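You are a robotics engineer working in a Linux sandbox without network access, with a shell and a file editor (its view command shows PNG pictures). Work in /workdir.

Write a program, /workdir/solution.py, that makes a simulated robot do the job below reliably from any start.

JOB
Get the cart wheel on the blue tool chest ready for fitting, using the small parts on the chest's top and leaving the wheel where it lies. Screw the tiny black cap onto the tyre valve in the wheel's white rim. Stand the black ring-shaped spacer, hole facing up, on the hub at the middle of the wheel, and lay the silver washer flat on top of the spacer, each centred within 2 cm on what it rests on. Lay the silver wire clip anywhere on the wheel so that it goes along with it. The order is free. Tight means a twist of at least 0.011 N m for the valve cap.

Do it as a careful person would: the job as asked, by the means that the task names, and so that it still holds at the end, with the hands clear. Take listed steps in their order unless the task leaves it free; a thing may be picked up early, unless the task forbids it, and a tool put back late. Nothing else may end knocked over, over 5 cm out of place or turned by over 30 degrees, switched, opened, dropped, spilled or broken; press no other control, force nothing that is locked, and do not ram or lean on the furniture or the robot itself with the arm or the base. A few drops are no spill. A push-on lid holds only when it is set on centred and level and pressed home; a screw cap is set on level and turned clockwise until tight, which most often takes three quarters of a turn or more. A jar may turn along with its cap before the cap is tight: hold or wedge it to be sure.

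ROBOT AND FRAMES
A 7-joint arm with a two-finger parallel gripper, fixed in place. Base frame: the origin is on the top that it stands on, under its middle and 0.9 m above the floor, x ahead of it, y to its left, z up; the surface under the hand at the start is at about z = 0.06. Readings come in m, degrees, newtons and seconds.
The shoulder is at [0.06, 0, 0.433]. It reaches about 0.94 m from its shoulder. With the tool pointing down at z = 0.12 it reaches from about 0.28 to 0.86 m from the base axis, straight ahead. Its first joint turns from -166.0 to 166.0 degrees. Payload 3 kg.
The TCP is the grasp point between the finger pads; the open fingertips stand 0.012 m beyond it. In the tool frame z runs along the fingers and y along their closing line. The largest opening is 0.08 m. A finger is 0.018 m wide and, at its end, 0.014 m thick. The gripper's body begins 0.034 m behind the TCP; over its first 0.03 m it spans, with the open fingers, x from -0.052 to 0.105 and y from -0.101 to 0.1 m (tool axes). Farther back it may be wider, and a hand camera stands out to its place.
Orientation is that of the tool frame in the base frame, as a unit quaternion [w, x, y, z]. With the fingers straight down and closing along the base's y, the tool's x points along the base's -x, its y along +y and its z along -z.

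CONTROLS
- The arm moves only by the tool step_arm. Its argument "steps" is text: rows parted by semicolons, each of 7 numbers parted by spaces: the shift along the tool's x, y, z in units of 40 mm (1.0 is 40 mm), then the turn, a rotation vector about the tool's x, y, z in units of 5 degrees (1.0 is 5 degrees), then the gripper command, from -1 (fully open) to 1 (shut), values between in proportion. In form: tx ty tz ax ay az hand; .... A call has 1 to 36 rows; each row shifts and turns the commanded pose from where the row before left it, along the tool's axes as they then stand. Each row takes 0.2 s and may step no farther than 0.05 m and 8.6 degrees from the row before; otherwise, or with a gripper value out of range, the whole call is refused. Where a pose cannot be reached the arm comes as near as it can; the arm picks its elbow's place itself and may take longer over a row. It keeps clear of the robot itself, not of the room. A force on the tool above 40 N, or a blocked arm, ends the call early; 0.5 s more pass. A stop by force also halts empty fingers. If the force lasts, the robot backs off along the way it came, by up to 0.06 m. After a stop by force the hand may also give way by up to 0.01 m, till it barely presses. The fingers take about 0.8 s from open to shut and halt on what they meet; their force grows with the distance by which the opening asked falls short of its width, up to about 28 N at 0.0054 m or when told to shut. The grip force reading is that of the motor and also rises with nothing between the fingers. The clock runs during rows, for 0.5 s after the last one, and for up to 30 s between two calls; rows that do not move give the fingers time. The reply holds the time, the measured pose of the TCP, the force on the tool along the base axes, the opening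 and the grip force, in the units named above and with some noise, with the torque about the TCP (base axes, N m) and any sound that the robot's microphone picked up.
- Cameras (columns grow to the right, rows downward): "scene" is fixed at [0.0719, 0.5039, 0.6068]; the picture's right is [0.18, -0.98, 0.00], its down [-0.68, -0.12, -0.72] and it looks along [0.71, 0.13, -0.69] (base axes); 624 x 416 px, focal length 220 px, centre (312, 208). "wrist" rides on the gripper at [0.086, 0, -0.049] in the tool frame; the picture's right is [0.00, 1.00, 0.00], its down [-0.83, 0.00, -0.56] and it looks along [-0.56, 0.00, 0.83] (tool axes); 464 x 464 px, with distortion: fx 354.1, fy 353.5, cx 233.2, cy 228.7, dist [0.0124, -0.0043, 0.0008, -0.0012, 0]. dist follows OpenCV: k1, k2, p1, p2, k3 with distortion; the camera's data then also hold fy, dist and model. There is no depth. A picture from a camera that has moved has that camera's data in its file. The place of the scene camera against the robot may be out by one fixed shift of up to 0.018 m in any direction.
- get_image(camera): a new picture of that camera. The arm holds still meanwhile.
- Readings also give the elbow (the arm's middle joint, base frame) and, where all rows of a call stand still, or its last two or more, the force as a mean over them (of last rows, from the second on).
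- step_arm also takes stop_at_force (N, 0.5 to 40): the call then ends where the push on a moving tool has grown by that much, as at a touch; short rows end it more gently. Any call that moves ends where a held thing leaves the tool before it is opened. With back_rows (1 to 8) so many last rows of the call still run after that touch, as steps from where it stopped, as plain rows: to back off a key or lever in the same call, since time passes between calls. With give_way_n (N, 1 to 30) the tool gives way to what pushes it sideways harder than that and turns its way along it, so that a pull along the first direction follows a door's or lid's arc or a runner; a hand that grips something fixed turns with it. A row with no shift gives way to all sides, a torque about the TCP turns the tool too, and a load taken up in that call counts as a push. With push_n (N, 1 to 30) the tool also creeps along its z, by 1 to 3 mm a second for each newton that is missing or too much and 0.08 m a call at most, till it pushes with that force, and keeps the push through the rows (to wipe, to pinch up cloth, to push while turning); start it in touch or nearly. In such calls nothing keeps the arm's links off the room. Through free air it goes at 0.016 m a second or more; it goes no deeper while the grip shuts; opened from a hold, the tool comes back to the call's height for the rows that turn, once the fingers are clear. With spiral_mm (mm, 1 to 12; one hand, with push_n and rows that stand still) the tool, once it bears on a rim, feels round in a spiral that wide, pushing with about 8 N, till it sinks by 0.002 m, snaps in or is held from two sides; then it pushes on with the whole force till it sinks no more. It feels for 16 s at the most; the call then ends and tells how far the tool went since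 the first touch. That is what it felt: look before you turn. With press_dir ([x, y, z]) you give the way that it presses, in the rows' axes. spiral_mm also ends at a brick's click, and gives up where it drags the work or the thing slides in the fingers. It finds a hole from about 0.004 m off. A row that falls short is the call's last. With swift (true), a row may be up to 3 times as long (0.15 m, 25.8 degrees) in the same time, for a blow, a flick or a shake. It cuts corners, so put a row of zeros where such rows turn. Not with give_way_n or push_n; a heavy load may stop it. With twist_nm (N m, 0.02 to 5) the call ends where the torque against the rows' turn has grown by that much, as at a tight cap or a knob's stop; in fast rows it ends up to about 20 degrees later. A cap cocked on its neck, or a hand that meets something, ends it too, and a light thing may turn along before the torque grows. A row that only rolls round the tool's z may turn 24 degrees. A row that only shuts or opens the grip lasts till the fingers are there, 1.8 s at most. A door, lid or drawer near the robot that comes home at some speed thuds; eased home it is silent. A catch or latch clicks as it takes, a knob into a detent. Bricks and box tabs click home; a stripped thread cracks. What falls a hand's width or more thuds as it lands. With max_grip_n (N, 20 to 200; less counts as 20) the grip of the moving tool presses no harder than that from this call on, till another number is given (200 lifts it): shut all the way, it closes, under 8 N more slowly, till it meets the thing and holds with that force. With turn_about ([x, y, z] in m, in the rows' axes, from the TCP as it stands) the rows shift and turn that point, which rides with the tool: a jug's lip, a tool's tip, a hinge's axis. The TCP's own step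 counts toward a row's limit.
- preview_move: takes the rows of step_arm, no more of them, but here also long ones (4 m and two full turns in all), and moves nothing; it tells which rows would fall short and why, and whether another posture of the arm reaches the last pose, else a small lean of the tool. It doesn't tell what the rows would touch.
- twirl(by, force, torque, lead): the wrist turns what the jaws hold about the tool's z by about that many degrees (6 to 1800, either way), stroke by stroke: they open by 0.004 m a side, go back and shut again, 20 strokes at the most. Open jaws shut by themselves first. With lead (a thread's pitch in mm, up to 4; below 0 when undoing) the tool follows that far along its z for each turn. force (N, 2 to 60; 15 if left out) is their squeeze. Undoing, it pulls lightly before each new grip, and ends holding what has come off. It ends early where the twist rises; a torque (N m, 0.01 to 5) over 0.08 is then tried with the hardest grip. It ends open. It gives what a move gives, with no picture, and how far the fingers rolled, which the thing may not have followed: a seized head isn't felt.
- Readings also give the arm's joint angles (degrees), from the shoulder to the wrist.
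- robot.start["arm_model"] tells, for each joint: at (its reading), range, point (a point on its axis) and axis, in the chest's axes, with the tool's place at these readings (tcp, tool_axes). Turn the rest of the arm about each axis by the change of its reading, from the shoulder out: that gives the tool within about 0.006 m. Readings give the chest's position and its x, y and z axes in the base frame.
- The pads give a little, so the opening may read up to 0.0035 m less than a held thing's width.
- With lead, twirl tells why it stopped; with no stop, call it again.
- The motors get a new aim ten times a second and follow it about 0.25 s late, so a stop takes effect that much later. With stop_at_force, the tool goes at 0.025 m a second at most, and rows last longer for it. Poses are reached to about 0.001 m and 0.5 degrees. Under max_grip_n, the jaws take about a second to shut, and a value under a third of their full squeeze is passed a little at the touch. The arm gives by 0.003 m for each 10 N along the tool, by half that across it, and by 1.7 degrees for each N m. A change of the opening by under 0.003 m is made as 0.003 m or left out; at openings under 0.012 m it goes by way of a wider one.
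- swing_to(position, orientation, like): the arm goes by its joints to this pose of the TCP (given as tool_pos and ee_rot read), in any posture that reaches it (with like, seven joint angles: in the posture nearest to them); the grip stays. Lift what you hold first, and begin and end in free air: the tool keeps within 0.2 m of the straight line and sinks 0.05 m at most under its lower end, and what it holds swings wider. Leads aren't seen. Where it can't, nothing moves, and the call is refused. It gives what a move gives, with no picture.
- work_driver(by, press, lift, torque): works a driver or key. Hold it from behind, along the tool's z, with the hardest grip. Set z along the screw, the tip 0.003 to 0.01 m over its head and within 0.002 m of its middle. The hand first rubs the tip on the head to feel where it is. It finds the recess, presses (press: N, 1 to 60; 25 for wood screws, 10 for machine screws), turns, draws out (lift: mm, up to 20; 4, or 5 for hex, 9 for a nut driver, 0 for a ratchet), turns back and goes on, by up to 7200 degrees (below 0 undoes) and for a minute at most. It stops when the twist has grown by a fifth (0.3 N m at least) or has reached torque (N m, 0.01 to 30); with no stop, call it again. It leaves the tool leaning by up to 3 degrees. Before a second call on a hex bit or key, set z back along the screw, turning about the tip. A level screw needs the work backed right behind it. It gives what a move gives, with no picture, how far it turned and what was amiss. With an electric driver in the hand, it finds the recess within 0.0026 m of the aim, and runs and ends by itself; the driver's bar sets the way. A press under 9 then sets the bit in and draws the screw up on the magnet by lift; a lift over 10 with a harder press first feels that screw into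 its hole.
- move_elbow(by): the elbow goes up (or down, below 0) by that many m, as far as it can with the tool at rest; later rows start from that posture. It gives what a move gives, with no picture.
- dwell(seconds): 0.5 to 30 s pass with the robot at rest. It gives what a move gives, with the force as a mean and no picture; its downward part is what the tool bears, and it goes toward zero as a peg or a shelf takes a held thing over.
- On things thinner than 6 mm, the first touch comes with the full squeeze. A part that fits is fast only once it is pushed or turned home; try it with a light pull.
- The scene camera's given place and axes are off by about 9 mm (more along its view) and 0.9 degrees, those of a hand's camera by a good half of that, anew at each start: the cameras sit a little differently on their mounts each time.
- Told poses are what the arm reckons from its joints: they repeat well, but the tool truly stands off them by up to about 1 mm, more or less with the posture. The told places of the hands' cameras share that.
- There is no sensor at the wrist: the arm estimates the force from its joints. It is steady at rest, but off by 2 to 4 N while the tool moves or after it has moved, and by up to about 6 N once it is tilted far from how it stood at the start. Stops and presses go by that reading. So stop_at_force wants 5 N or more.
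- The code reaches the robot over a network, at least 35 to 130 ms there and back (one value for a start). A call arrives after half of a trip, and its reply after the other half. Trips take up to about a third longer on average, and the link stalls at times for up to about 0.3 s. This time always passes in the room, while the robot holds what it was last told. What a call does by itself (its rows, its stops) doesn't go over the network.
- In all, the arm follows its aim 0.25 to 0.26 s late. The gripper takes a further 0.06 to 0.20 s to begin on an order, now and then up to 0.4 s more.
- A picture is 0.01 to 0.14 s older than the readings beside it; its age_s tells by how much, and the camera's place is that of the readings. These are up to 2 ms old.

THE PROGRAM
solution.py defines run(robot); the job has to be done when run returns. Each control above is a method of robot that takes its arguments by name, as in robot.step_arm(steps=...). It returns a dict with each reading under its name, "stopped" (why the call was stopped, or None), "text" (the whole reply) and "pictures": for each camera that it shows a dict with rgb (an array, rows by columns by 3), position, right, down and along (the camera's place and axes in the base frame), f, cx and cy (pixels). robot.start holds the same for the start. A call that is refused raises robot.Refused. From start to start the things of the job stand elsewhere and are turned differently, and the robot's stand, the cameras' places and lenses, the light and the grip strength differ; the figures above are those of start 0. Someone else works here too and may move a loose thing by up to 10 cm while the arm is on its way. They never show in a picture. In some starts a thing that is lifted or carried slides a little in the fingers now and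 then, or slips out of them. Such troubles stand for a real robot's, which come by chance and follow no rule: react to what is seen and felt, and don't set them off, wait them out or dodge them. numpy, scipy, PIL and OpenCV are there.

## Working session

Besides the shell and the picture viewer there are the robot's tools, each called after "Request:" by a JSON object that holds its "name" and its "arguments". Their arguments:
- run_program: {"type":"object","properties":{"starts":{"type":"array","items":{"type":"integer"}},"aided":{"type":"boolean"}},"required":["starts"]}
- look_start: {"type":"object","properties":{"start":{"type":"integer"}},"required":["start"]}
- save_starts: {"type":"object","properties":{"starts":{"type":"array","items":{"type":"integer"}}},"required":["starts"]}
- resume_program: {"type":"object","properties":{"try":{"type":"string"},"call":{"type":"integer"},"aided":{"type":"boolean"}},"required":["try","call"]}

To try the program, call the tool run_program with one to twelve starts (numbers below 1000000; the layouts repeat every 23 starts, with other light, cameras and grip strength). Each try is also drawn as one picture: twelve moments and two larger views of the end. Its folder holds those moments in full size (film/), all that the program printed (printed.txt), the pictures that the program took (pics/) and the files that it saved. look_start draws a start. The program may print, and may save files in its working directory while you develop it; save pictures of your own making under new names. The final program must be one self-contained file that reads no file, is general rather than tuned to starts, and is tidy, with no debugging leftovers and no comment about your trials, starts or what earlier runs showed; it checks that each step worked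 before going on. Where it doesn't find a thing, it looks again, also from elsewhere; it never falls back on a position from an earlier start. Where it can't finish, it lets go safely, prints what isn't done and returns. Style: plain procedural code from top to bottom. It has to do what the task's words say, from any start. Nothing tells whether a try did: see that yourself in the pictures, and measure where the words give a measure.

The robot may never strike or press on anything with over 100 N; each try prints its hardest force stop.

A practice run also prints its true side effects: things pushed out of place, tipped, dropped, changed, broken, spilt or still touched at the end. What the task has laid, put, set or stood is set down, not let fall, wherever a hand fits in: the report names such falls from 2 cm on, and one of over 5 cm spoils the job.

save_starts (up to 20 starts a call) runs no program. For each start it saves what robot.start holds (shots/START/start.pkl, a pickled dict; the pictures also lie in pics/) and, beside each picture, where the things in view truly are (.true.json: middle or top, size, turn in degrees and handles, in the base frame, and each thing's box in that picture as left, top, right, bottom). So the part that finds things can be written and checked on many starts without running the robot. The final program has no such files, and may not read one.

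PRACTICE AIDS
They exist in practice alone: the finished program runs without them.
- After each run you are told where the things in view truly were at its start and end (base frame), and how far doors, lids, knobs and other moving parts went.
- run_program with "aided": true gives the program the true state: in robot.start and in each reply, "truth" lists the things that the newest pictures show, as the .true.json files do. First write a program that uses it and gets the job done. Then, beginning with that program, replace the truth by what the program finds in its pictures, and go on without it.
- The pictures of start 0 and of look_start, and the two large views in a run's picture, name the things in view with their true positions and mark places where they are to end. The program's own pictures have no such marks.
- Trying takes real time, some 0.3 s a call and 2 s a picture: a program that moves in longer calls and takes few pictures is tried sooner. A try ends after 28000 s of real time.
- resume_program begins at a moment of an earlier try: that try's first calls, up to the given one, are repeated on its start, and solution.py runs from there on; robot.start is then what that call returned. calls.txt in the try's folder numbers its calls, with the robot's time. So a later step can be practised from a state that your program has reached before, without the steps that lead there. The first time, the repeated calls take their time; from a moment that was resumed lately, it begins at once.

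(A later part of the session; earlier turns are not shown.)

```bash
cd /workdir && cp solution.py final_v3.py && sed -n 1,480p solution.py
```

```text
"""Get the cart wheel ready for fitting: valve cap, spacer, washer and wire clip.

Lengths are in metres and angles in degrees, in the base frame. A pose of the hand is
[x, y, z, yaw, tilt]: yaw is the heading that the hand camera looks toward, and tilt leans the
fingers toward that heading. The dict `s` holds all that is known while the robot works.

A part is a dict with its kind, the point on the ground under its middle (pos), the way it rests
(stance), the heading of its length (angle) and how it was seen since it was last handled (seen).
The clip may be turned about its length (roll), and the hand may have laid the cap on its side (laid).
"""
import contextlib
import functools
import itertools

import cv2
import numpy as np
from scipy.ndimage import gaussian_filter1d, maximum_filter1d
from scipy.optimize import least_squares
from scipy.spatial.transform import Rotation

# The robot.
SHOULDER = np.array([0.06, 0.0, 0.433])
ARM_LENGTH = 0.7194                     # shoulder to wrist centre, stretched
WRIST_BACK, WRIST_ASIDE = 0.207, 0.088  # wrist centre, from the TCP
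FOREARM_R = 0.074
TURNS = (-110, 205)                     # yaws that the last joint allows, from the arm's heading
LEAN_OUT = ((0.3, 0.8), (7, 54))        # distances, and how far the fingers can lean outward there
TIP, PAD = 0.0125, 0.009                # fingertips beyond the TCP; half a finger's width
FINGER = ((TIP, 0.0, 0.014), (-0.010, 0.0, 0.016), (-0.016, 0.003, 0.022),   # z, inner y, outer y
          (-0.022, 0.006, 0.028), (-0.028, 0.009, 0.034), (-0.034, 0.012, 0.040))
CAMERA_AT = np.array([0.086, 0.0, -0.049])
CAMERA_ALONG = np.array([-0.562, 0.0, 0.827])

# The chest and the wheel; heights are above the chest's top.
NOMINAL_TOP = 0.06
MAT_HALF, LIP_W, LIP_H = np.array([0.332, 0.221]), 0.008, 0.010
CLEAR_H = 0.15                          # with the TCP this high the hand clears everything
HOVER = 0.10                            # height of the last look before a grasp
TYRE_R, TYRE_H, CREST_R = 0.166, 0.085, 0.12
RIM_R, RIM_H = 0.0823, 0.0732
HUB_H, BORE_R = 0.082, 0.0087
VALVE_OFFSET, VALVE_H, VALVE_R = 0.052, 0.0725, 0.006
WHEEL_SHAPE = 0.001 * np.array([        # radius and height, from the hub over the dish to the tread
    (16.3, 82), (16.4, 47), (75, 47), (78, 72), (90, 76.8), (100, 81.7), (110, 85), (135, 85),
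    (141, 81.5), (151, 74), (159, 68), (166, 55), (166.1, 0)]).T

# The small parts.
RADIUS = {'cap': 0.00475, 'spacer': 0.012, 'washer': 0.015, 'clip': 0.0065}   # clip: half its waist
HEIGHT = {'cap': 0.012, 'spacer': 0.022, 'washer': 0.002, 'clip': 0.0026}
FLAT = ('washer', 'clip')               # these are silver; the others are black
HOLE_R = 0.0084                         # of the spacer and of the washer
CLIP_WIRE = 0.001 * np.array([          # from the middle of its waist
    (-21.3, -5.3), (17.0, -5.1), (23.4, -3.1), (26.2, 2.4), (23.3, 7.9), (16.7, 7.9), (9.4, -0.2),
    (7.5, -0.2), (5.0, 2.8), (-1.8, 5.3), (-12.0, 4.4), (-19.8, 9.2)])

# Tilts to try for a grasp, and the room to ask for: play at each finger, margin round the hand, and its cost.
TILTS = (*range(-48, -30, 6), *range(-30, 33, 2))
ROOMS = ((0.006, 0.007, 0), (0.005, 0.004, 10), (0.003, 0.002, 25), (0.0025, 0.0, 60))
# The hand's tilts at the grip and at the release that tip a part over; the last two only lay a standing one down.
SWINGS = ((-48, 28), (30, -48), (-42, 28), (28, -42), (-36, 28), (28, -36), (-26, 26), (26, -26))
# The camera's turn and tilt for looking the chest over, and the places to look at in the chest's axes.
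SURVEYS = (((180, -25), [(0.12, -0.1), (0.24, -0.1), (0.24, 0.1), (0.12, 0.1)]),
           ((90, -5), [(x, y) for y in (-0.12, 0.12) for x in (0.24, 0.08, -0.08, -0.24)]),
           ((0, -5), [(x, y) for y in (0.12, -0.12) for x in (-0.24, -0.08, 0.08, 0.24)]),
           ((-90, -5), [(x, y) for y in (-0.12, 0.12) for x in (0.24, 0.08, -0.08, -0.24)]))

UP = np.array([0.0, 0.0, 1.0])
RISE = np.array([0.0, 0.0, 1.0, 0.0, 0.0])


class Failed(Exception):
    """A step could not be carried out."""


class Lost(Failed):
    """A part is out of sight or out of reach, so that trying again is of little use."""


# ---------------------------------------------------------------- moving

def heading(angle):
    return np.array([np.cos(np.radians(angle)), np.sin(np.radians(angle)), 0.0])


def bearing(vector):
    return np.degrees(np.arctan2(vector[1], vector[0]))


def azimuth(point):
    return bearing(point[:2] - SHOULDER[:2])


def gap(a, b):
    """Level distance between points."""
    return np.linalg.norm(a[..., :2] - b[..., :2], axis=-1)


def at_height(point, z):
    """A point or a pose, moved to this height."""
    return np.r_[point[:2], z, point[3:]]


def attitude(yaw, tilt):
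    """The tool's axes, as columns."""
    (cy, ct), (sy, st) = np.cos(np.radians([yaw, tilt])), np.sin(np.radians([yaw, tilt]))
    return np.array([[-cy * ct, -sy, cy * st], [-sy * ct, cy, sy * st], [-st, 0.0, -ct]])


def on_hand(pose, points):
    """Where points that are given in the tool's axes lie at this pose."""
    return pose[:3] + points @ attitude(*pose[3:]).T


def pose_for(tool_point, point, yaw, tilt):
    """The pose that brings a point of the tool to a point in the room."""
    return np.r_[point - attitude(yaw, tilt) @ tool_point, yaw, tilt]


def tool_frame(s):
    w, x, y, z = s['reading']['ee_rot']
    return np.array(s['reading']['tool_pos']), Rotation.from_quat([x, y, z, w]).as_matrix()


def hand_pose(s):
    """The present pose, its yaw unwrapped the way that the last joint is wound."""
    pos, axes = tool_frame(s)
    wound = azimuth(pos) - s['reading']['joint angles'][6]
    yaw = wound + (bearing(axes[:, 1]) - 90.0 - wound + 180.0) % 360.0 - 180.0
    return np.r_[pos, yaw, np.degrees(np.arctan2(axes[:, 2] @ heading(yaw), -axes[2, 2]))]


def command(s, name, **arguments):
    s['reading'] = getattr(s['robot'], name)(**arguments)
    return s['reading']


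def send_rows(s, rows, **options):
    hand = np.clip(1.0 - s['opening'] / 0.04, -1.0, 1.0)
    steps = '; '.join(' '.join('%.5f' % v for v in [*row, hand]) for row in rows)
    return command(s, 'step_arm', steps=steps, **options)


def move(s, *poses, step=0.04, **options):
    """Go through these poses in straight lines. Returns why the move was stopped, or None."""
    pos, axes = s['aim'] or tool_frame(s)
    last, rows = np.r_[pos, hand_pose(s)[3:]], []
    for pose in poses:
        count = np.ceil(max(np.linalg.norm((pose - last)[:3]) / step, np.linalg.norm((pose - last)[3:]) / 7.5, 1))
        for last in np.linspace(last, pose, int(count) + 1)[1:]:
            after = attitude(*last[3:])
            turn = Rotation.from_matrix(axes.T @ after).as_rotvec(degrees=True)
            rows.append([*(axes.T @ (last[:3] - pos) / 0.04), *(turn / 5.0)])
            pos, axes = last[:3], after
    for first in range(0, len(rows), 36):
        reading = send_rows(s, rows[first:first + 36], **options)
        stopped = reading['stopped'] or next((key for key in reading if key.startswith('out of reach')), None)
        if stopped:
            s['aim'] = None
            return stopped
    # The rows add up on the commanded pose, which is tracked and kept near the measured one.
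    reached, reached_axes = tool_frame(s)
    lag = Rotation.from_matrix(axes.T @ reached_axes).as_rotvec()
    s['aim'] = (pos + 0.3 * (reached - pos), axes @ Rotation.from_rotvec(0.3 * lag).as_matrix())
    return None


def go(s, *poses, **options):
    """A move that has to arrive."""
    stopped = move(s, *poses, **options)
    if stopped:
        raise Failed('a move was ' + stopped.split(';')[0])


def set_opening(s, opening, **options):
    s['opening'] = opening
    send_rows(s, [[0.0] * 6], **options)


def wrist_centre(pose):
    along = attitude(*pose[3:])[:, 2]
    back = pose[:3] - WRIST_BACK * along - SHOULDER
    aside = back - (back @ along) * along
    return SHOULDER + back - WRIST_ASIDE * aside / np.linalg.norm(aside)


def reach_left(pose):
    """How much farther the arm could stretch with the hand in this pose."""
    return ARM_LENGTH - np.linalg.norm(wrist_centre(pose) - SHOULDER)


def within_reach(pose, spare):
    """The pose, drawn toward the robot till the arm has this much reach to spare."""
    for _ in range(60):
        if reach_left(pose) < spare:
            pose = pose - 0.005 * np.r_[heading(azimuth(pose)), 0.0, 0.0]
    return pose


def straighten(s):
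    """Swing the arm into its plain posture, the elbow in the upright plane through shoulder and hand."""
    here = hand_pose(s)
    move(s, at_height(here, max(here[2], s['top'] + CLEAR_H + 0.06)))
    if hand_pose(s)[2] < s['top'] + CLEAR_H:
        raise Failed('the hand is stuck')
    away, distance = azimuth(here), np.clip(gap(here, SHOULDER), 0.4, 0.55)
    turn = np.clip(here[3] - away, -90, 180)
    x, y, z, w = Rotation.from_matrix(attitude(away + turn, 0.0)).as_quat()
    command(s, 'swing_to', position=list(at_height(SHOULDER + distance * heading(away), s['top'] + 0.24)),
            orientation=[w, x, y, z], like=[away, 14, 0, 117, 0, 49, -turn])
    s['aim'] = None


def travel(s, pose):
    """Go to a pose through free air: up, across and down, turning well within reach."""
    if gap(hand_pose(s), pose) < 0.015 and np.linalg.norm((pose - hand_pose(s))[3:]) < 6:
        return go(s, pose)
    if abs(s['reading']['joint angles'][2]) > 35:
        straighten(s)
    start, end = (at_height(p, max(p[2], s['top'] + CLEAR_H)) for p in (hand_pose(s), pose))
    count = int(np.linalg.norm((end - start)[3:]) / 21) + 2
    return go(s, start, *(within_reach(p, 0.01) for p in np.linspace(start, end, count)[1:-1]), end, pose)


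# ---------------------------------------------------------------- cameras

def make_view(picture, mount=np.zeros(6)):
    """A picture freed of lens distortion; 'tone' is its log brightness, NaN where nothing is seen."""
    lens = np.array([[picture['f'], 0.0, picture['cx']],
                     [0.0, picture.get('fy', picture['f']), picture['cy']], [0.0, 0.0, 1.0]])
    maps = cv2.initUndistortRectifyMap(lens, np.array(picture.get('dist', np.zeros(5)), float), None, lens,
                                       picture['rgb'].shape[1::-1], cv2.CV_32FC1)
    rgb = cv2.remap(picture['rgb'], *maps, cv2.INTER_CUBIC, borderMode=cv2.BORDER_REPLICATE).astype(np.float32)
    view = {'rgb': rgb, 'tone': np.log(cv2.GaussianBlur(rgb.mean(axis=2), (0, 0), 0.7) + 10), 'lens': lens,
            'told_origin': np.array(picture['position'], float),
            'told_axes': np.column_stack([picture[k] for k in ('right', 'down', 'along')])}
    return remount(view, mount)


def remount(view, mount):
    """The view with the camera's mounting error (a shift and a turn) applied."""
    return dict(view, origin=view['told_origin'] + view['told_axes'] @ mount[:3],
                axes=view['told_axes'] @ Rotation.from_rotvec(mount[3:]).as_matrix())


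def blank(view, points):
    """The view without the convex solid that these points span."""
    ahead = points[(points - view['origin']) @ view['axes'][:, 2] > 0.015]
    if len(ahead) < 3:
        return view
    outline = cv2.convexHull(project(view, ahead).round().astype(np.int32))
    return dict(view, tone=cv2.fillConvexPoly(view['tone'].copy(), outline, np.nan))


def look(s):
    """A view from the hand camera, without the fingers."""
    view = make_view(s['robot'].get_image(camera='wrist')['pictures']['wrist'], s['mount'])
    half = s['reading']['gripper_width'] / 2
    for side in (-1, 1):
        for ends in zip(FINGER, FINGER[1:]):
            corners = [(x, side * (half + y), z + 0.0015) for z, inner, outer in ends
                       for y in (inner - 0.001, outer + 0.002) for x in (-0.012, 0.012)]
            view = blank(view, on_hand(hand_pose(s), np.array(corners)))
    return view


def look_at(s, point, turn, tilt, distance):
    """A view of a point; `turn` is the yaw counted from the heading of the arm."""
    pose = pose_for(CAMERA_AT + distance * CAMERA_ALONG, point, azimuth(point) + turn, tilt)
    travel(s, within_reach(pose, 0.015))
    return look(s)


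def project(view, points):
    rays = (points - view['origin']).astype(np.float32) @ (view['axes'] @ view['lens'].T).astype(np.float32)
    return rays[..., :2] / np.maximum(rays[..., 2:], 1e-4)


def on_level(view, pixels, z):
    """Where the rays through these pixels meet the level plane at height z."""
    rays = np.column_stack([pixels, np.ones(len(pixels))]) @ (view['axes'] @ np.linalg.inv(view['lens'])).T
    return view['origin'] + rays * ((z - view['origin'][2]) / rays[:, 2])[:, None]


def sample(image, pixels):
    """The image's values at these pixels, NaN outside it."""
    table = np.clip(pixels, -9, 9999).astype(np.float32).reshape(-1, pixels.shape[-2], 2)
    return cv2.remap(image, table, None, cv2.INTER_LINEAR, borderValue=np.nan).reshape(pixels.shape[:-1])


def tone_at(view, points):
    return sample(view['tone'], project(view, points))


def level_grid(centre, half, cell):
    ticks = cell * np.arange(-round(half / cell), round(half / cell) + 1)
    x, y = np.meshgrid(centre[0] + ticks, centre[1] + ticks)
    return np.stack([x, y, np.full_like(x, centre[2])], axis=-1)


def arc(radius, z, angles):
    angles = np.radians(angles)
    return np.column_stack([radius * np.cos(angles), radius * np.sin(angles), z + 0 * angles])


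def ring(centre, radius, count):
    return centre + arc(radius, 0.0, np.arange(count) * 360 / count)


def circle_edge(view, centre, radius, sign, span, count):
    """Pixels of the edge found within `span` pixels of a level circle's image.

    sign is 1 where the picture gets brighter outward and -1 where it gets darker.
    """
    guess = project(view, ring(centre, radius, count))
    normal = (np.roll(guess, -1, axis=0) - np.roll(guess, 1, axis=0))[:, ::-1] * [1, -1]
    normal /= np.linalg.norm(normal, axis=1, keepdims=True) + 1e-9
    normal *= np.sign(np.sum((guess - guess.mean(axis=0)) * normal))
    offsets = np.arange(-span - 2, span + 2.1, 0.25)
    profile = np.exp(sample(view['tone'], guess[:, None] + offsets[:, None] * normal[:, None]))
    slope = np.nan_to_num(4 * sign * gaussian_filter1d(profile, 2, axis=1, order=1, mode='nearest')[:, 8:-8])
    best = np.clip(slope.argmax(axis=1), 1, slope.shape[1] - 2)
    before, peak, after = (slope[np.arange(count), best + k] for k in (-1, 0, 1))
    fine = 0.125 * (after - before) / np.maximum(2 * peak - before - after, 1e-6)
    found = guess + (offsets[8:-8][best] + np.clip(fine, -0.25, 0.25))[:, None] * normal
    return found[(peak >= np.maximum(before, after)) & (before * after > 0) & (peak > max(1.5, np.median(peak) / 4))]


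def fit_circle(view, centre, radius, sign, spans, count=96):
    """Fit a level circle to an edge; returns its centre, its radius and the share of its edge that fits."""
    for span in spans:
        edge = circle_edge(view, centre, radius, sign, span, count)
        if len(edge) < count / 4:
            return centre, radius, 0.0
        points = on_level(view, edge, centre[2])[:, :2]
        fit = least_squares(lambda c: np.linalg.norm(points - c[:2], axis=1) - c[2], [*centre[:2], radius],
                            loss='cauchy', f_scale=0.0002 * span, x_scale=0.001)
        centre, radius = at_height(fit.x, centre[2]), fit.x[2]
    return centre, radius, np.sum(np.abs(fit.fun) < 0.001) / count


def contrasts(view, pattern, places, softness):
    """How well each pair of a pattern holds at these places, from -1 to 1.

    A pattern is two arrays of points: those of the first should look lighter than their partners.
    """
    light, dark = (tone_at(view, places + points) for points in pattern)
    return np.nan_to_num(np.tanh((light - dark) / softness))


def best_shift(view, pattern, centre, half, cell, softness=0.25):
    """Slide a pattern over a level square; returns the best place and its score."""
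    places = level_grid(centre, half, cell).reshape(-1, 1, 3)
    score = contrasts(view, pattern, places, softness).mean(axis=1)
    weight = np.clip(score - score.max() + 0.04 * abs(score.max()) + 1e-6, 0.0, None)
    weight *= np.linalg.norm(places[:, 0] - places[score.argmax(), 0], axis=1) < 3.1 * cell
    return at_height(weight @ places[:, 0] / weight.sum(), centre[2]), float(score.max())


# ---------------------------------------------------------------- the wheel

def rim_candidates(view, top):
    """Places within reach where a white disc lies in a black ring: (contrast, centre), best first."""
    cell = 0.004
    grid = level_grid([0.2, 0.0, top + RIM_H + 0.005], 0.8, cell)
    image = cv2.GaussianBlur(tone_at(view, grid), (5, 5), 1.2)
    steps = []
    for angle in range(0, 360, 22):
        shifted = [np.roll(image, -np.round(r / cell * heading(angle)[1::-1]).astype(int), (0, 1))
                   for r in (0.035, 0.066, 0.100, 0.125)]
        steps.append((shifted[0] + shifted[1]) / 2 - np.maximum(shifted[2], shifted[3]))
    steps = np.sort(np.nan_to_num(steps), axis=0)
    score = cv2.GaussianBlur(steps[2:9].mean(axis=0), (0, 0), 1.0)
    distance = gap(grid, SHOULDER)
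    peaks = (score == cv2.dilate(score, np.ones((31, 31), np.uint8))) & (score > 0.25)
    peaks &= (distance > 0.25) & (distance < 0.75)
    found = [(float(c), at_height(p, top + RIM_H)) for c, p in zip(score[peaks], grid[peaks])]
    return sorted(found, key=lambda item: -item[0])


def fit_rim(view, guess):
    """The rim's centre in a view that shows most of it, and how much nearer to it the camera is than it seems."""
    near = [c for _, c in rim_candidates(view, guess[2] - RIM_H) if gap(c, guess) < 0.2]
    if not near:
        return None, 0.0
    radii = RIM_R * np.linspace(0.8, 1.2, 9)
    edges = [[ring(np.zeros(3), radius + aside, 48) for aside in (-0.005, 0.005)] for radius in radii]
    fits = [best_shift(view, edge, near[0], 0.04, 0.003) for edge in edges]
    best = np.argmax([score for _, score in fits])
    centre, radius, share = fit_circle(view, fits[best][0], radii[best], -1, (16, 8, 4))
    return (centre, np.linalg.norm(view['origin'] - centre) * (1 - RIM_R / radius)) if share > 0.5 else (None, 0.0)


def find_wheel(s):
    """Bring the hand camera over the wheel; returns what fit_rim tells from there.

    While the wheel is not seen, the hand looks round from high up, out of the scene camera's way.
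    """
    start = s['robot'].start
    views, tried = [make_view(picture) for picture in start['pictures'].values()], []
    post = at_height(np.array(start['tool_pos']), 0.65)
    for turn in (0, -55, -105, 50, 100, 150, 200, None):
        found = [item for view in views for item in rim_candidates(view, NOMINAL_TOP)
                 if all(gap(item[1], place) > 0.1 for place in tried)]
        contrast, place = max(found, key=lambda item: item[0], default=(0.0, None))
        if contrast > (0.5 if turn is None and not tried else 0.7):
            tried.append(place)
            for side in (0, 0, 90):
                centre, nearer = fit_rim(look_at(s, place, side, -25, 0.27), place)
                if centre is not None and gap(centre, place) < 0.06:
                    return centre, nearer
                place = place if centre is None else centre
        if turn is not None:
            travel(s, np.r_[post, azimuth(post) + turn, 0.0])
            views += [make_view(s['robot'].get_image(camera='scene')['pictures']['scene']), look(s)]
    raise Failed('the wheel was not found')


def adjust_mount(views, mount, centre):
    """Refine the camera's mounting error and the rim's centre on several views of the wheel."""
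    unknown = np.r_[mount, centre]
    circles = ((RIM_R, 0.0, -1, 120), (BORE_R, HUB_H - RIM_H, 1, 36))
    for span in (80, 50, 25, 12, 5, 3):
        edges = [(view, radius, rise, circle_edge(remount(view, unknown[:6]), unknown[6:] + rise * UP,
                                                  radius, sign, span, count))
                 for view in views for radius, rise, sign, count in circles[:1 if span > 12 else 2]]

        def misfit(u):
            return np.concatenate([u[:6] * [0.05, 0.05, 0.05, 0.02, 0.02, 0.02]] + [
                np.linalg.norm(on_level(remount(view, u[:6]), edge, u[8] + rise)[:, :2] - u[6:8], axis=1) - radius
                for view, radius, rise, edge in edges if len(edge)])
        fit = least_squares(misfit, unknown, loss='cauchy', f_scale=0.0001 * span, x_scale=0.001)
        unknown = fit.x
    return unknown[:6], unknown[6:], np.sum(np.abs(fit.fun) < 0.0007) / (156 * len(views))


def valve_bearing(views, wheel):
    """The direction from the hub to the valve's black stem, and how clearly it stands out."""
    angles = np.arange(0, 360, 0.25)
    darkness = []
    for view in views:
        feet = ring(wheel, VALVE_OFFSET, len(angles))
        aside = np.cross(feet - view['origin'], UP)
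        aside /= np.linalg.norm(aside, axis=1, keepdims=True)
        stem = feet[:, None] + np.array([0.056, 0.058, 0.060, 0.062])[:, None] * UP
        levels = [tone_at(view, stem + offset * aside[:, None]).mean(axis=1)
                  for offset in (-0.0060, -0.0028, 0.0, 0.0028, 0.0060)]
        contrast = np.minimum(levels[0], levels[4]) - np.max(levels[1:4], axis=0)
        darkness.append(np.nan_to_num(contrast).clip(0))
    score = gaussian_filter1d(np.mean(darkness, axis=0), 4, mode='wrap')
    return angles[score.argmax()], score.max()


def valve_tip(s):
    return s['wheel'] + VALVE_OFFSET * heading(s['valve_angle']) + VALVE_H * UP


def measure_wheel(s):
    """Find the wheel and its valve, and calibrate the hand camera on it."""
    for _ in range(3):
        centre, nearer = find_wheel(s)
        views = [look_at(s, centre, *pose) for pose in ((0, -34, 0.22), (-60, 0, 0.19), (0, 0, 0.18),
                                                        (90, 0, 0.19), (180, 0, 0.18), (180, -15, 0.25))]
        mount, centre, share = adjust_mount(views, s['mount'] + nearer * np.eye(6)[2], centre)
        wheel = centre - RIM_H * UP
        angle, contrast = valve_bearing([remount(view, mount) for view in views], wheel)
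        if share > 0.6 and contrast > 0.3:
            s.update(mount=mount, wheel=wheel, top=wheel[2], valve_angle=angle, before=None)
            return [remount(view, mount) for view in views]
    raise Failed('the wheel could not be measured')


# ---------------------------------------------------------------- the chest

def blue_ridges(view, grid, cell):
    """How much bluer than its surroundings each point of the grid is."""
    blue = np.log((view['rgb'][..., 2] + 12) / (view['rgb'][..., 0] + 12))
    image = sample(cv2.GaussianBlur(blue, (0, 0), 0.8), project(view, grid))
    seen = np.isfinite(tone_at(view, grid))
    size = 2 * int(0.02 / cell) + 1
    ridge = cv2.morphologyEx(np.where(seen, image, 9.0), cv2.MORPH_TOPHAT, np.ones((size, size), np.uint8))
```

```bash
cd /workdir && sed -n 480,960p solution.py
```

```text
    ridge = cv2.morphologyEx(np.where(seen, image, 9.0), cv2.MORPH_TOPHAT, np.ones((size, size), np.uint8))
    return np.clip(ridge - 0.08, 0.0, 0.3) * seen, seen


def lip_points(chest, count=160):
    """Points along the middle of the chest's lip; chest is (x, y, heading)."""
    along = np.linspace(-1, 1, count // 4)
    one = np.ones_like(along)
    square = np.vstack([np.c_[along, one], np.c_[along, -one], np.c_[one, along], np.c_[-one, along]])
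    axes = np.array([heading(chest[2]), heading(chest[2] + 90)])[:, :2]
    return chest[:2] + square * (MAT_HALF + LIP_W / 2) @ axes


def on_chest(chest, points):
    """Points in the chest's own axes."""
    axes = np.array([heading(chest[2]), heading(chest[2] + 90)])[:, :2]
    return (np.asarray(points)[..., :2] - chest[:2]) @ axes.T


def inside_lip(chest, points):
    """How far inside the lip the points lie."""
    return np.min(MAT_HALF - np.abs(on_chest(chest, points)), axis=-1)


def fit_chest(s, views, guess=None):
    """Fit the rectangle of the blue lip around the wheel; returns its x, y and heading."""
    cell, half = (0.005 if guess is None else 0.002), 0.75
    grid = level_grid(s['wheel'] + 0.7 * LIP_H * UP, half, cell)
    maps = [blue_ridges(view, grid, cell) for view in views]
    ridge = sum(m[0] for m in maps) / np.maximum(sum(m[1].astype(np.float32) for m in maps), 1)
    if guess is None:
        stages = [(0.012, (0.27, 0.15), 0.01, 90, 3), (0.006, (0.02, 0.02), 0.004, 3, 1)]
        guess = np.r_[s['wheel'][:2], 0.0]
    else:
        stages = [(0.006, (0.048, 0.048), 0.006, 4, 1), (0.003, (0.006, 0.006), 0.001, 1, 0.2)]
    for blur, spans, step, swing, swing_step in stages:
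        smooth = cv2.GaussianBlur(ridge, (0, 0), blur / cell)
        shifts = np.stack(np.meshgrid(*[np.arange(-d, d + step / 2, step) for d in spans]), -1).reshape(-1, 2)
        options = []
        for angle in guess[2] + np.arange(-swing, swing + swing_step / 2, swing_step):
            centres = guess[:2] + shifts @ np.array([heading(angle), heading(angle + 90)])[:, :2]
            points = centres[:, None] + lip_points(np.array([0.0, 0.0, angle]))
            support = np.nan_to_num(sample(smooth, (points - grid[0, 0, :2]) / cell)).mean(axis=1)
            options.append((support.max(), np.r_[centres[support.argmax()], angle]))
        guess = max(options, key=lambda option: option[0])[1]
    if on_chest(guess, s['wheel'])[0] > 0:
        guess[2] += 180.0
    return guess


# ---------------------------------------------------------------- upright parts on the mat

# A part's greatest thickness and its spread, in cells of the grid over the mat, and how many spots to try for it.
SPOT = {'cap': (13, 2, 8), 'spacer': (27, 5, 6), 'washer': (9, 8, 4), 'clip': (5, 8, 3)}
SEARCH = {'cap': 0.012, 'spacer': 0.024, 'washer': 0.018, 'clip': 0.03}     # from a spot to a part's middle
LEAST_SCORE = {'cap': 0.52, 'spacer': 0.55, 'washer': 0.6, 'clip': 0.5}


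def clip_wire(part, count, sight=UP):
    """Points along the clip's wire, from its pos, and the normals there that run across a line of sight."""
    lengths = np.r_[0, np.cumsum(np.linalg.norm(np.diff(CLIP_WIRE, axis=0), axis=1))]
    along = np.linspace(0.001, lengths[-1] - 0.001, count)
    wire = np.column_stack([np.interp(along, lengths, CLIP_WIRE[:, k]) for k in (0, 1)])
    wire = wire @ [heading(part['angle']), heading(part['roll'])[:2] @ [heading(part['angle'] + 90), UP]]
    normal = np.cross(np.gradient(wire, axis=0), sight)
    return wire - wire[:, 2].min() * UP, normal / np.linalg.norm(normal, axis=1, keepdims=True)


def outline(part):
    """Level discs that cover a part: their centres and their radius."""
    if part['kind'] == 'clip':
        return part['pos'] + clip_wire(part, 20)[0], 0.002
    return part['pos'][None], np.hypot(RADIUS[part['kind']], HEIGHT[part['kind']] / 2 * (part['stance'] == 'lying'))


def stature(part):
    return 2 * RADIUS[part['kind']] if part['stance'] == 'lying' else HEIGHT[part['kind']]


def middle(part):
    return part['pos'] + stature(part) / 2 * UP


def part_pattern(view, part, blur):
    """Light and dark points on either side of a part's edges, `blur` metres from them."""
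    kind = part['kind']
    radius, height = RADIUS[kind], HEIGHT[kind]
    sight = view['origin'] - part['pos']
    around = np.arange(0, 360, 15)
    hole = (arc(HOLE_R + blur, height, around), arc(HOLE_R - blur, height, around))
    if kind == 'clip':
        wire, normal = clip_wire(part, 40)
        wire = wire + height / 2 * UP
        pairs = [(wire, wire + side * (height / 2 + 1.3 * blur) * normal) for side in (-1, 1)]
    elif kind == 'washer':
        pairs = [hole, (arc(radius - blur, height, around), arc(radius + blur, height / 2, around))]
    else:
        # A black cylinder: its side is darker than both its top and the ground.
        near, far = bearing(sight) + np.linspace(-70, 70, 9), bearing(sight) + np.linspace(90, 270, 6)
        levels, flanks = np.repeat(np.linspace(0.05, 0.7, 5) * height, 2), bearing(sight) + np.tile([-90, 90], 5)
        flat = radius if kind == 'spacer' else radius - 0.00075
        pairs = [(arc(flat - blur, height, near), arc(radius + blur, height - 2 * (radius - flat), near))]
        if kind == 'spacer':
            pairs += [hole, (arc(radius + 0.008, 0.0, near), arc(HOLE_R - 1.5 * blur, height, near + 180))]
        else:
            pairs += [(arc(flat - blur, height, far), arc(flat + blur, height, far))]
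        if kind == 'cap' or np.hypot(*sight[:2]) > 0.3 * sight[2]:
            pairs += [(arc(radius + blur, levels, flanks), arc(radius - blur, levels, flanks)),
                      (arc(radius + 1.3 * blur, 0.0, near), arc(radius - 1.3 * blur, 0.0, near))]
    return tuple(np.vstack(points) for points in zip(*pairs))


def match_part(view, kind, place, half):
    """The best fit of a kind of part within `half` metres of a place on a level surface."""
    pixel = np.linalg.norm(view['origin'] - place) / view['lens'][0, 0]
    blur = max(1.6 * pixel, 0.0007)
    soft = dict(view, tone=cv2.GaussianBlur(view['tone'], (0, 0), max(0.0008 / pixel, 0.3)))
    part = {'kind': kind, 'pos': place, 'stance': 'upright', 'angle': 0.0, 'roll': 0}
    stages = [(soft, max(blur, 0.0015), half, 0.0015, range(0, 360, 9)),
              (view, blur, 0.0024, 0.0006, range(-6, 7, 3)), (view, blur, 0.0008, 0.0002, range(-2, 3))]
    for seen, offset, span, cell, turns in stages:
        trials = [part]
        if kind == 'clip':
            rolls = (0, 180) if seen is soft else (part['roll'],)
            trials = [dict(part, angle=part['angle'] + turn, roll=roll) for turn in turns for roll in rolls]
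        fits = [best_shift(seen, part_pattern(view, trial, offset), part['pos'], span, cell, 0.6) for trial in trials]
        best = np.argmax([score for _, score in fits])
        part = dict(trials[best], pos=fits[best][0])
    held = np.sort(contrasts(view, part_pattern(view, part, blur), part['pos'], 0.25))
    score = held[:len(held) // 2].mean() if kind in FLAT else held.mean()
    if kind == 'cap':
        eye, turns = bearing(view['origin'] - place), np.linspace(-165, 165, 12)
        ground = arc(0.01, HEIGHT[kind] * (abs(turns) > 90), eye + turns)
        side = arc(RADIUS[kind], HEIGHT[kind] / 2, eye + turns / 4)
        score = min(score, np.percentile(contrasts(view, (ground, side), part['pos'], 0.15), 30))
    return dict(part, score=float(score), seen='from afar')


def peaks_on(grid, strength, least):
    """The places on a grid where a strength peaks above this least value, the strongest first."""
    peaks = (strength == cv2.dilate(strength, np.ones((15, 15), np.uint8))) & (strength > least)
    return grid[peaks][np.argsort(-strength[peaks])]


def spots(view, grid, kind):
    """The places on a level grid where something as small and as light or dark as this part shows."""
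    width, spread, count = SPOT[kind]
    tone = tone_at(view, grid)
    seen = np.isfinite(tone)
    image = np.where(seen, tone if kind in FLAT else -tone, 9.0)
    excess = cv2.morphologyEx(image, cv2.MORPH_TOPHAT, np.ones((width, width), np.uint8))
    strength = cv2.GaussianBlur(np.clip(excess - 0.1, 0.0, 0.5) * seen, (0, 0), spread)
    return peaks_on(grid, strength, 0.015)[:count]


def without_wheel(s, view):
    tyre = ((0.0, 0.135), (0.025, 0.168), (0.07, 0.168), (TYRE_H, 0.14))
    return blank(view, np.vstack([ring(s['wheel'] + z * UP, radius, 72) for z, radius in tyre]))


def without_parts(view, parts):
    for part in parts:
        centres, radius = outline(part)
        view = blank(view, np.vstack([ring(centre + z * UP, radius + 0.002, 16)
                                      for centre in centres for z in (0.0, stature(part))]))
    return view


def on_wheel(s, point):
    return point[2] > s['top'] + LIP_H


def mat_only(s, view):
    """The view with nothing left in it but the mat and what lies on it, and a grid over the mat."""
    view = without_wheel(s, view)
    rows, columns = np.indices(view['tone'].shape)
    for z in (0.0, LIP_H):
        ground = on_level(view, np.column_stack([columns.ravel(), rows.ravel()]), s['top'] + z)
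        view['tone'] = np.where(inside_lip(s['chest'], ground).reshape(rows.shape) > 0.002, view['tone'], np.nan)
    return view, level_grid(at_height(s['chest'], s['top']), 0.41, 0.0015)


def parts_on_mat(s, view, kinds):
    """The parts of these kinds that a view shows upright on the chest's mat."""
    view, grid = mat_only(s, view)
    found = {}
    for kind in (k for k in ('washer', 'spacer', 'clip', 'cap') if k in kinds):
        for place in spots(view, grid, kind):
            part = match_part(view, kind, place, SEARCH[kind])
            if part['score'] > found.get(kind, {'score': LEAST_SCORE[kind]})['score']:
                found[kind] = part
            if part['score'] > 0.9:
                break
        if kind in found:
            view = without_parts(view, [found[kind]])
    return found


# ---------------------------------------------------------------- parts that lie anyhow

def visible_edges(part, eye):
    """Points on the edges that a part shows to an eye, from its pos, and short stretches along them."""
    kind, centre = part['kind'], stature(part) / 2 * UP
    sight = eye - part['pos'] - centre
    if kind == 'clip':
        wire, normal = clip_wire(part, 30, sight)
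        aside = normal * HEIGHT[kind] / 2
        return centre + np.vstack([wire - aside, wire + aside]), np.tile(np.gradient(wire, axis=0), (2, 1))
    axis = heading(part['angle']) if part['stance'] == 'lying' else UP
    end = axis * HEIGHT[kind] / 2 * (1 if axis @ sight > 0 else -1)
    side = np.cross(axis, sight) / (np.linalg.norm(np.cross(axis, sight)) + 1e-9)
    turns = np.radians(np.arange(7.5, 360, 15))[:, None]
    spokes = np.cos(turns) * side + np.sin(turns) * np.cross(side, axis)
    chords = np.cross(spokes, axis) * np.radians(15)
    edges = [(end + RADIUS[kind] * spokes, RADIUS[kind] * chords)]
    if kind != 'cap' and abs(axis @ sight) > 0.3 * np.linalg.norm(sight):
        edges.append((end + HOLE_R * spokes, HOLE_R * chords))
    facing = spokes @ sight > RADIUS[kind]
    if kind != 'washer' and facing.any():
        edges.append((RADIUS[kind] * spokes[facing] - end, RADIUS[kind] * chords[facing]))
        steps = np.linspace(-5 / 6, 5 / 6, 6)[:, None] * end
        edges += [(steps + way * RADIUS[kind] * side, np.tile(end / 3, (6, 1))) for way in (-1, 1)]
        if part['stance'] == 'lying':
            # The shine on its back runs along it.
            edges += [(steps + RADIUS[kind] * spoke, np.tile(end / 18, (6, 1))) for spoke in spokes[facing][1::2]]
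    points, stretches = (np.vstack(column) for column in zip(*edges))
    return centre + points, stretches


def grain(view):
    """The sharp edges in a view, as vectors at twice their angle, near 1 in length where they are clear."""
    level = np.sqrt(np.exp(view['tone']))
    slopes = np.dstack([cv2.Sobel(level, cv2.CV_32F, 0, 1), cv2.Sobel(level, cv2.CV_32F, 1, 0)])
    seen = np.isfinite(slopes).all(axis=2)
    slopes = np.nan_to_num(slopes)
    down, right = np.moveaxis(slopes - cv2.GaussianBlur(slopes, (0, 0), 3), 2, 0) * seen
    power = down ** 2 + right ** 2
    noise = 3 * np.median(power[seen]) if seen.any() else 1.0
    scale = power + noise + 0.1 * cv2.GaussianBlur(power, (0, 0), 6) + 1e-6
    return np.dstack([down ** 2 - right ** 2, -2 * down * right]) / scale[..., None]


def alignment(view, field, part, places):
    """How well a view's edges follow those of a part at these places, and the share of them that is in sight."""
    points, stretches = visible_edges(part, view['origin'])
    runs = (project(view, part['pos'] + points + stretches) - project(view, part['pos'] + points)) @ [1, 1j]
    length = np.abs(runs) + 1e-6
    wanted = runs ** 2 / length / length.sum()
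    pixels = project(view, places[:, None] + points)
    seen = cv2.remap(field, pixels, None, cv2.INTER_LINEAR)
    return (seen[..., 0] @ wanted.real + seen[..., 1] @ wanted.imag,
            np.isfinite(sample(view['tone'], pixels)) @ length / length.sum())


def stances(kind, place):
    """The ways that a part can rest at a place, the upright one first."""
    part = {'kind': kind, 'pos': place, 'stance': 'upright', 'angle': 0.0, 'roll': 0}
    if kind == 'clip':
        return [dict(part, angle=angle, roll=roll) for angle in range(0, 360, 10) for roll in (0, 90, 180, 270)]
    return [part] + [dict(part, stance='lying', angle=angle) for angle in range(0, 180, 15) if kind != 'washer']


def match_edges(views, trials, half):
    """The one of these trial parts that best fits the edges in the views, moved by up to `half` metres."""
    fields = [grain(view) for view in views]
    pixels = [np.linalg.norm(view['origin'] - trials[0]['pos']) / view['lens'][0, 0] for view in views]
    for blur, span, cell, turn, keep in ((0.001, half, 0.0015, 5, 3), (0.0005, 0.0015, 0.0005, 2, 1),
                                         (0.0003, 0.0005, 0.00025, 0, 1)):
        soft = [cv2.GaussianBlur(field, (0, 0), max(blur / pixel, 0.5)) for field, pixel in zip(fields, pixels)]
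        fits = []
        for trial in trials:
            places = level_grid(trial['pos'], span, cell).reshape(-1, 3)
            total, sight = np.sum([alignment(view, field, trial, places) for view, field in zip(views, soft)], axis=0)
            score = total / np.maximum(sight, 1.5)
            fits.append(dict(trial, pos=places[score.argmax()], score=float(score.max())))
        fits = sorted(fits, key=lambda fit: -fit['score'])[:keep]
        trials = [dict(fit, angle=fit['angle'] + k * turn) for fit in fits for k in (-1, 0, 1)]
    return fits[0]


def hollow_on_top(views, cap):
    """Whether the middle of a standing cap's top is darker than its edge."""
    pattern = [ring(HEIGHT['cap'] * UP, radius, 16) for radius in (0.004, 0.0015)]
    held = np.concatenate([contrasts(view, pattern, cap['pos'], 0.3) for view in views])
    return held.sum() > 0.65 * np.count_nonzero(held)


def oddities(s, view, kind):
    """The places where a view shows something on the mat that is neither another part nor one straight edge."""
    view, grid = mat_only(s, view)
    field = cv2.GaussianBlur(grain(without_parts(view, s['parts'].values())), (0, 0), 1.5)
    pixels = project(view, grid + HEIGHT[kind] / 2 * UP)
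    edges = np.nan_to_num(np.dstack([sample(layer, pixels) for layer in cv2.split(field)]))
    size = np.linalg.norm(edges, axis=2)
    total, common = (cv2.GaussianBlur(image, (0, 0), SPOT[kind][1] + 1)
                     for image in (size ** 2, edges * size[..., None]))
    return peaks_on(grid, total - 0.8 * np.linalg.norm(common, axis=2), 0.045)[:3]


def changes(s):
    """The places on the wheel that look different now from when a step was last found done."""
    grid = level_grid(s['wheel'], 0.16, 0.001)
    grid[..., 2] += np.interp(gap(grid, s['wheel']), *WHEEL_SHAPE)
    kernel, total, count = np.ones((3, 3), np.uint8), 0.0, 0.0
    for views in zip(s['before'], s['views']):
        before, now = (tone_at(view, grid + 0.003 * UP) for view in views)
        seen = cv2.erode(np.isfinite(before + now).astype(np.float32), kernel)
        before, now = np.nan_to_num(before), np.nan_to_num(now)
        now = now - cv2.GaussianBlur((now - before) * seen, (0, 0), 12) / (cv2.GaussianBlur(seen, (0, 0), 12) + 1e-6)
        change = np.maximum(now - cv2.dilate(before, kernel), cv2.erode(before, kernel) - now)
        total, count = total + np.clip(change - 0.03, 0.0, 0.2) * seen, count + seen
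    strength = cv2.GaussianBlur(total / np.maximum(count, 1.0) * (gap(grid, s['wheel']) < 0.145), (0, 0), 5)
    return peaks_on(grid, strength, 0.008)[:2]


def brass_shows(s, views):
    """Whether the valve's tip is yellower than the rim, as it is without its cap."""
    excess = []
    for view in views:
        yellow = np.log((view['rgb'][..., 0] + 20) / (view['rgb'][..., 2] + 20))
        side = bearing(view['origin'] - valve_tip(s)) + np.tile([-40, 0, 40], 3)
        tip = valve_tip(s) + arc(0.0037, np.repeat([-0.0045, -0.003, -0.0015], 3), side)
        rim = ring(s['wheel'] + 0.045 * UP, 0.04, 24)
        excess.append(np.mean(sample(yellow, project(view, tip))) - np.median(sample(yellow, project(view, rim))))
    return not np.nanmedian(excess) < 0.3


# ---------------------------------------------------------------- room for the hand

@functools.lru_cache(maxsize=64)
def hand_points(opening):
    """Points on and between the fingers, and on the gripper's body, its camera and the wrist, in the tool's axes."""
    fingers = [(x, side * y, z) for side in (-1, 1) for z, inner, outer in FINGER for x in np.linspace(-PAD, PAD, 5)
               for y in np.linspace((opening / 2 + inner) * (z < TIP), opening / 2 + outer, 8 if z == TIP else 4)]
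    palm = itertools.product(np.linspace(-0.032, 0.032, 5), np.linspace(-0.102, 0.102, 15), (-0.034, -0.064))
    spine = [(x, y, z) for y in np.linspace(-0.03, 0.03, 5) for x, z in (
        (-0.052, -0.085), (-0.052, -0.064), (-0.052, -0.044), (-0.042, -0.044), (0.046, -0.05), (0.06, -0.05),
        (0.075, -0.034), (0.09, -0.045), (0.105, -0.056), (0.105, -0.08))]
    return np.array(fingers), np.vstack([list(palm), spine, ring(-0.1 * UP, 0.055, 12), ring(-0.16 * UP, 0.115, 24)])


def skyline(s, points, margin, kind):
    """The height of whatever stands within a margin of these points, the part of this kind apart."""
    radial = gap(points, s['wheel'])
    heights = [s['top'] + np.interp(radial + aside, *WHEEL_SHAPE) - abs(aside) for aside in (-margin, 0.0, margin)]
    heights.append(s['top'] + LIP_H * (inside_lip(s['chest'], points) < margin))
    posts = [(valve_tip(s)[None], VALVE_R, valve_tip(s)[2] + 0.008 * s['capped'] * (kind != 'cap'))]
    posts += [(*outline(part), part['pos'][2] + stature(part)) for part in s['parts'].values() if part['kind'] != kind]
    for centres, radius, top in posts:
        heights.append(np.where(gap(points[:, None], centres).min(axis=1) < radius + margin, top, -np.inf))
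    return np.max(heights, axis=0)


def lift_needed(s, pose, points, margin, kind):
    """How much higher the hand has to be for these points of it to clear what stands around."""
    points = on_hand(pose, points)
    return np.max(skyline(s, points, margin, kind) - points[:, 2])


def forearm_room(s, pose):
    """How far the forearm, which bulges to one side of the wrist, stays from the wheel and a stack on its hub."""
    wrist = wrist_centre(pose)
    axes = np.array([SHOULDER - wrist, np.cross(attitude(*pose[3:])[:, 2], SHOULDER - wrist)])
    axes /= np.linalg.norm(axes, axis=1, keepdims=True)
    points = wrist + np.array(list(itertools.product((0.0, 0.06, 0.12), (0.0, 0.05)))) @ axes
    radii, heights = np.c_[WHEEL_SHAPE, (RADIUS['washer'], HUB_H + HEIGHT['spacer'])]
    return np.hypot(gap(points, s['wheel'])[:, None] - radii, points[:, 2:] - s['top'] - heights).min() - FOREARM_R


def arm_fits(s, pose, margin, kind):
    """Whether the arm reaches this pose, and it and the gripper's body have room there."""
    turn = pose[3] - azimuth(pose)
    if not TURNS[0] <= turn <= TURNS[1] or pose[4] * heading(turn)[0] > np.interp(gap(pose, SHOULDER), *LEAN_OUT):
        return False
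    if min(reach_left(pose), reach_left(pose + HOVER * RISE)) < 0.002 + margin / 2 or forearm_room(s, pose) < margin:
        return False
    if any(np.all(np.abs(pose - blocked) < [0.004, 0.004, 0.004, 8, 3]) for blocked in s['blocked']):
        return False
    return lift_needed(s, pose, hand_points(0.0)[1], margin, kind) < -0.004


def fits(s, pose, opening, margin, kind):
    """Whether the hand can come down to this pose from above."""
    return arm_fits(s, pose, margin, kind) and lift_needed(s, pose, hand_points(opening)[0], margin, kind) < 0.0005


def yaws_along(angle, place):
    """The yaws within the last joint's range that point along a line, either way."""
    return [yaw for yaw in angle % 180 + np.arange(-360, 361, 180) if TURNS[0] <= yaw - azimuth(place) <= TURNS[1]]


def grip_point(part, tilt, lift):
    """Where a part's middle is, in the tool's axes, with the pads centred on it and their lowest corner this high."""
    axes = attitude(0.0, tilt)
    pad = np.array(list(itertools.product(np.linspace(-PAD, PAD, 19), [0.0], np.linspace(-0.01, TIP, 24)))) @ axes.T
    foot = pad[:, 2].min() - lift
    touch = stature(part) / 2 + 0.001 if part['stance'] == 'lying' else stature(part)
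    return axes.T @ at_height(pad[pad[:, 2] - foot < max(touch, lift + 0.001)].mean(axis=0), foot + stature(part) / 2)


def plan_grasp(s, part, liked_turn=180):
    """The most upright grasp that reaches a part and leaves room round the hand, or None."""
    kind, away = part['kind'], azimuth(part['pos'])
    across, along = 2 * RADIUS[kind], 0.049 if kind == 'clip' else HEIGHT[kind]
    round_about = away + np.arange(TURNS[0], TURNS[1], 10)
    ways = [(yaw, across, 0) for yaw in round_about]
    if kind == 'clip' or part['stance'] == 'lying':
        ways = [(yaw, width, cost) for turn, width, cost in ((0, across, 0), (90, along, 30))
                for yaw in yaws_along(part['angle'] + turn, part['pos'])]
        ways += [(yaw, abs(heading(yaw - part['angle'])[:2]) @ [across, along], 60) for yaw in round_about]
    lifts = [0.0] if kind in FLAT or part['stance'] == 'lying' else [0.002, 0.45 * HEIGHT[kind]]
    most = 0.012 if (kind, part['stance']) == ('spacer', 'lying') else 0.008
    options = itertools.product(ways, TILTS, lifts, (0.0, -0.005, 0.005, -most, most), ROOMS)

    def cost(option):
        (yaw, _, way_cost), tilt, lift, shift, (_, _, room_cost) = option
        off_centre = 8e5 * shift ** 2 + 1000 * abs(shift * tilt) * (kind == 'washer')
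        return abs(tilt) + 0.03 * abs(yaw - away - liked_turn) + way_cost + 1000 * lift + off_centre + room_cost
    points = {(tilt, lift): grip_point(part, tilt, lift) for tilt in TILTS for lift in lifts}
    for (yaw, width, _), tilt, lift, shift, (play, margin, _) in sorted(options, key=cost):
        point = points[tilt, lift] + shift * attitude(0.0, tilt)[0]
        pose = pose_for(point, middle(part), yaw, tilt)
        if fits(s, pose, width + 2 * play, margin, kind):
            return {'part': part, 'pose': pose, 'point': point, 'width': width, 'opening': width + 2 * play,
                    'grounded': lift == 0.0, 'swing': 0}
    return None


def turning_grasps(s, part, margin=0.003):
    """Slanting grasps, each with the swing of the hand that then tips the part over by a quarter turn.

    The angle of a cap that the hand has laid on its side points to its closed end, which has to go up.
    """
    kind, lying = part['kind'], part['stance'] == 'lying'
    yaws = yaws_along(part['angle'], part['pos']) if lying else azimuth(part['pos']) + np.arange(-100, 201, 15)
    depth, width = (0.004 if kind == 'spacer' else 0.0012), 2 * RADIUS[kind]
    for tilt, end in SWINGS[:-2] if lying else SWINGS:
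        sine, cosine = np.sin(np.radians(tilt)), np.cos(np.radians(tilt))
        aside = np.sign(sine) * max(PAD - (stature(part) / 2 - depth * cosine) / abs(sine), 0.0)
        point = np.array([aside, 0.0, TIP - depth])
        for yaw in yaws:
            pose = pose_for(point, middle(part), yaw, tilt)
            wrong_way = part.get('laid') and end * heading(yaw) @ heading(part['angle']) < 0
            if not wrong_way and fits(s, pose, width + 0.01, margin, kind):
                yield {'part': part, 'pose': pose, 'point': point, 'width': width, 'opening': width + 0.01,
                       'grounded': aside != 0.0, 'swing': end - tilt}
                break


def plan_slide(s, part, direction):
    """The hand's poses (coming down, on the part, at the end) and its opening for drawing a part this way, or None."""
    kind, along = part['kind'], heading(direction)
    centres, radius = outline(part)
    front = np.max((centres - part['pos']) @ along) + radius
    offsets = np.maximum(front - np.array([0.018, 0.011, 0.004]), 0.0) if kind in FLAT else (0.006, 0.009, 0.011)
    opening = 0.0 if kind in FLAT else 2 * radius + 0.01
    for offset, length, slant in itertools.product(offsets, (0.08, 0.05, 0.025), (*range(24, 46, 3), 18, 12)):
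        spot = part['pos'] + offset * along + stature(part) * (kind in FLAT) * UP
        spot += max(TYRE_R + 0.005 - gap(spot, s['wheel']), 0.0) * along
        for yaw in yaws_along(direction, spot):
            tilt = -slant * np.sign(heading(yaw) @ along)
            pose = pose_for(np.array([np.sign(tilt) * PAD, 0.0, TIP]), spot, yaw, tilt)
            way = pose + np.linspace(0.015, length, 5)[:, None] * np.r_[along, 0.0, 0.0]
            if arm_fits(s, pose, 0.002, kind) and all(fits(s, step, opening + 0.004, 0.002, kind) for step in way):
                return (way[0], pose, way[-1]), opening
    return None


def free_place(s, grasp):
    """A clear place on the mat for a held part: how it will rest there, and the hand's pose that sets it down.

    A part that has yet to be tipped over gets a place and a heading that allow it. None if there is no place.
    """
    part, (yaw, tilt), swing = grasp['part'], grasp['pose'][3:], grasp['swing']
    if swing:
        laid = part['stance'] == 'inverted'
        part = dict(part, stance='lying' if laid else 'upright', laid=laid, angle=yaw + 180 * (swing < 0))
    places = level_grid(at_height(s['chest'], s['top']), 0.4, 0.02).reshape(-1, 3)
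    places = places[(gap(places, SHOULDER) > 0.36) & (gap(places, SHOULDER) < 0.78)]
    for room in (0.06, 0.04, 0.025):
        clear = places[skyline(s, places, room, part['kind']) < s['top'] + 0.001]
```

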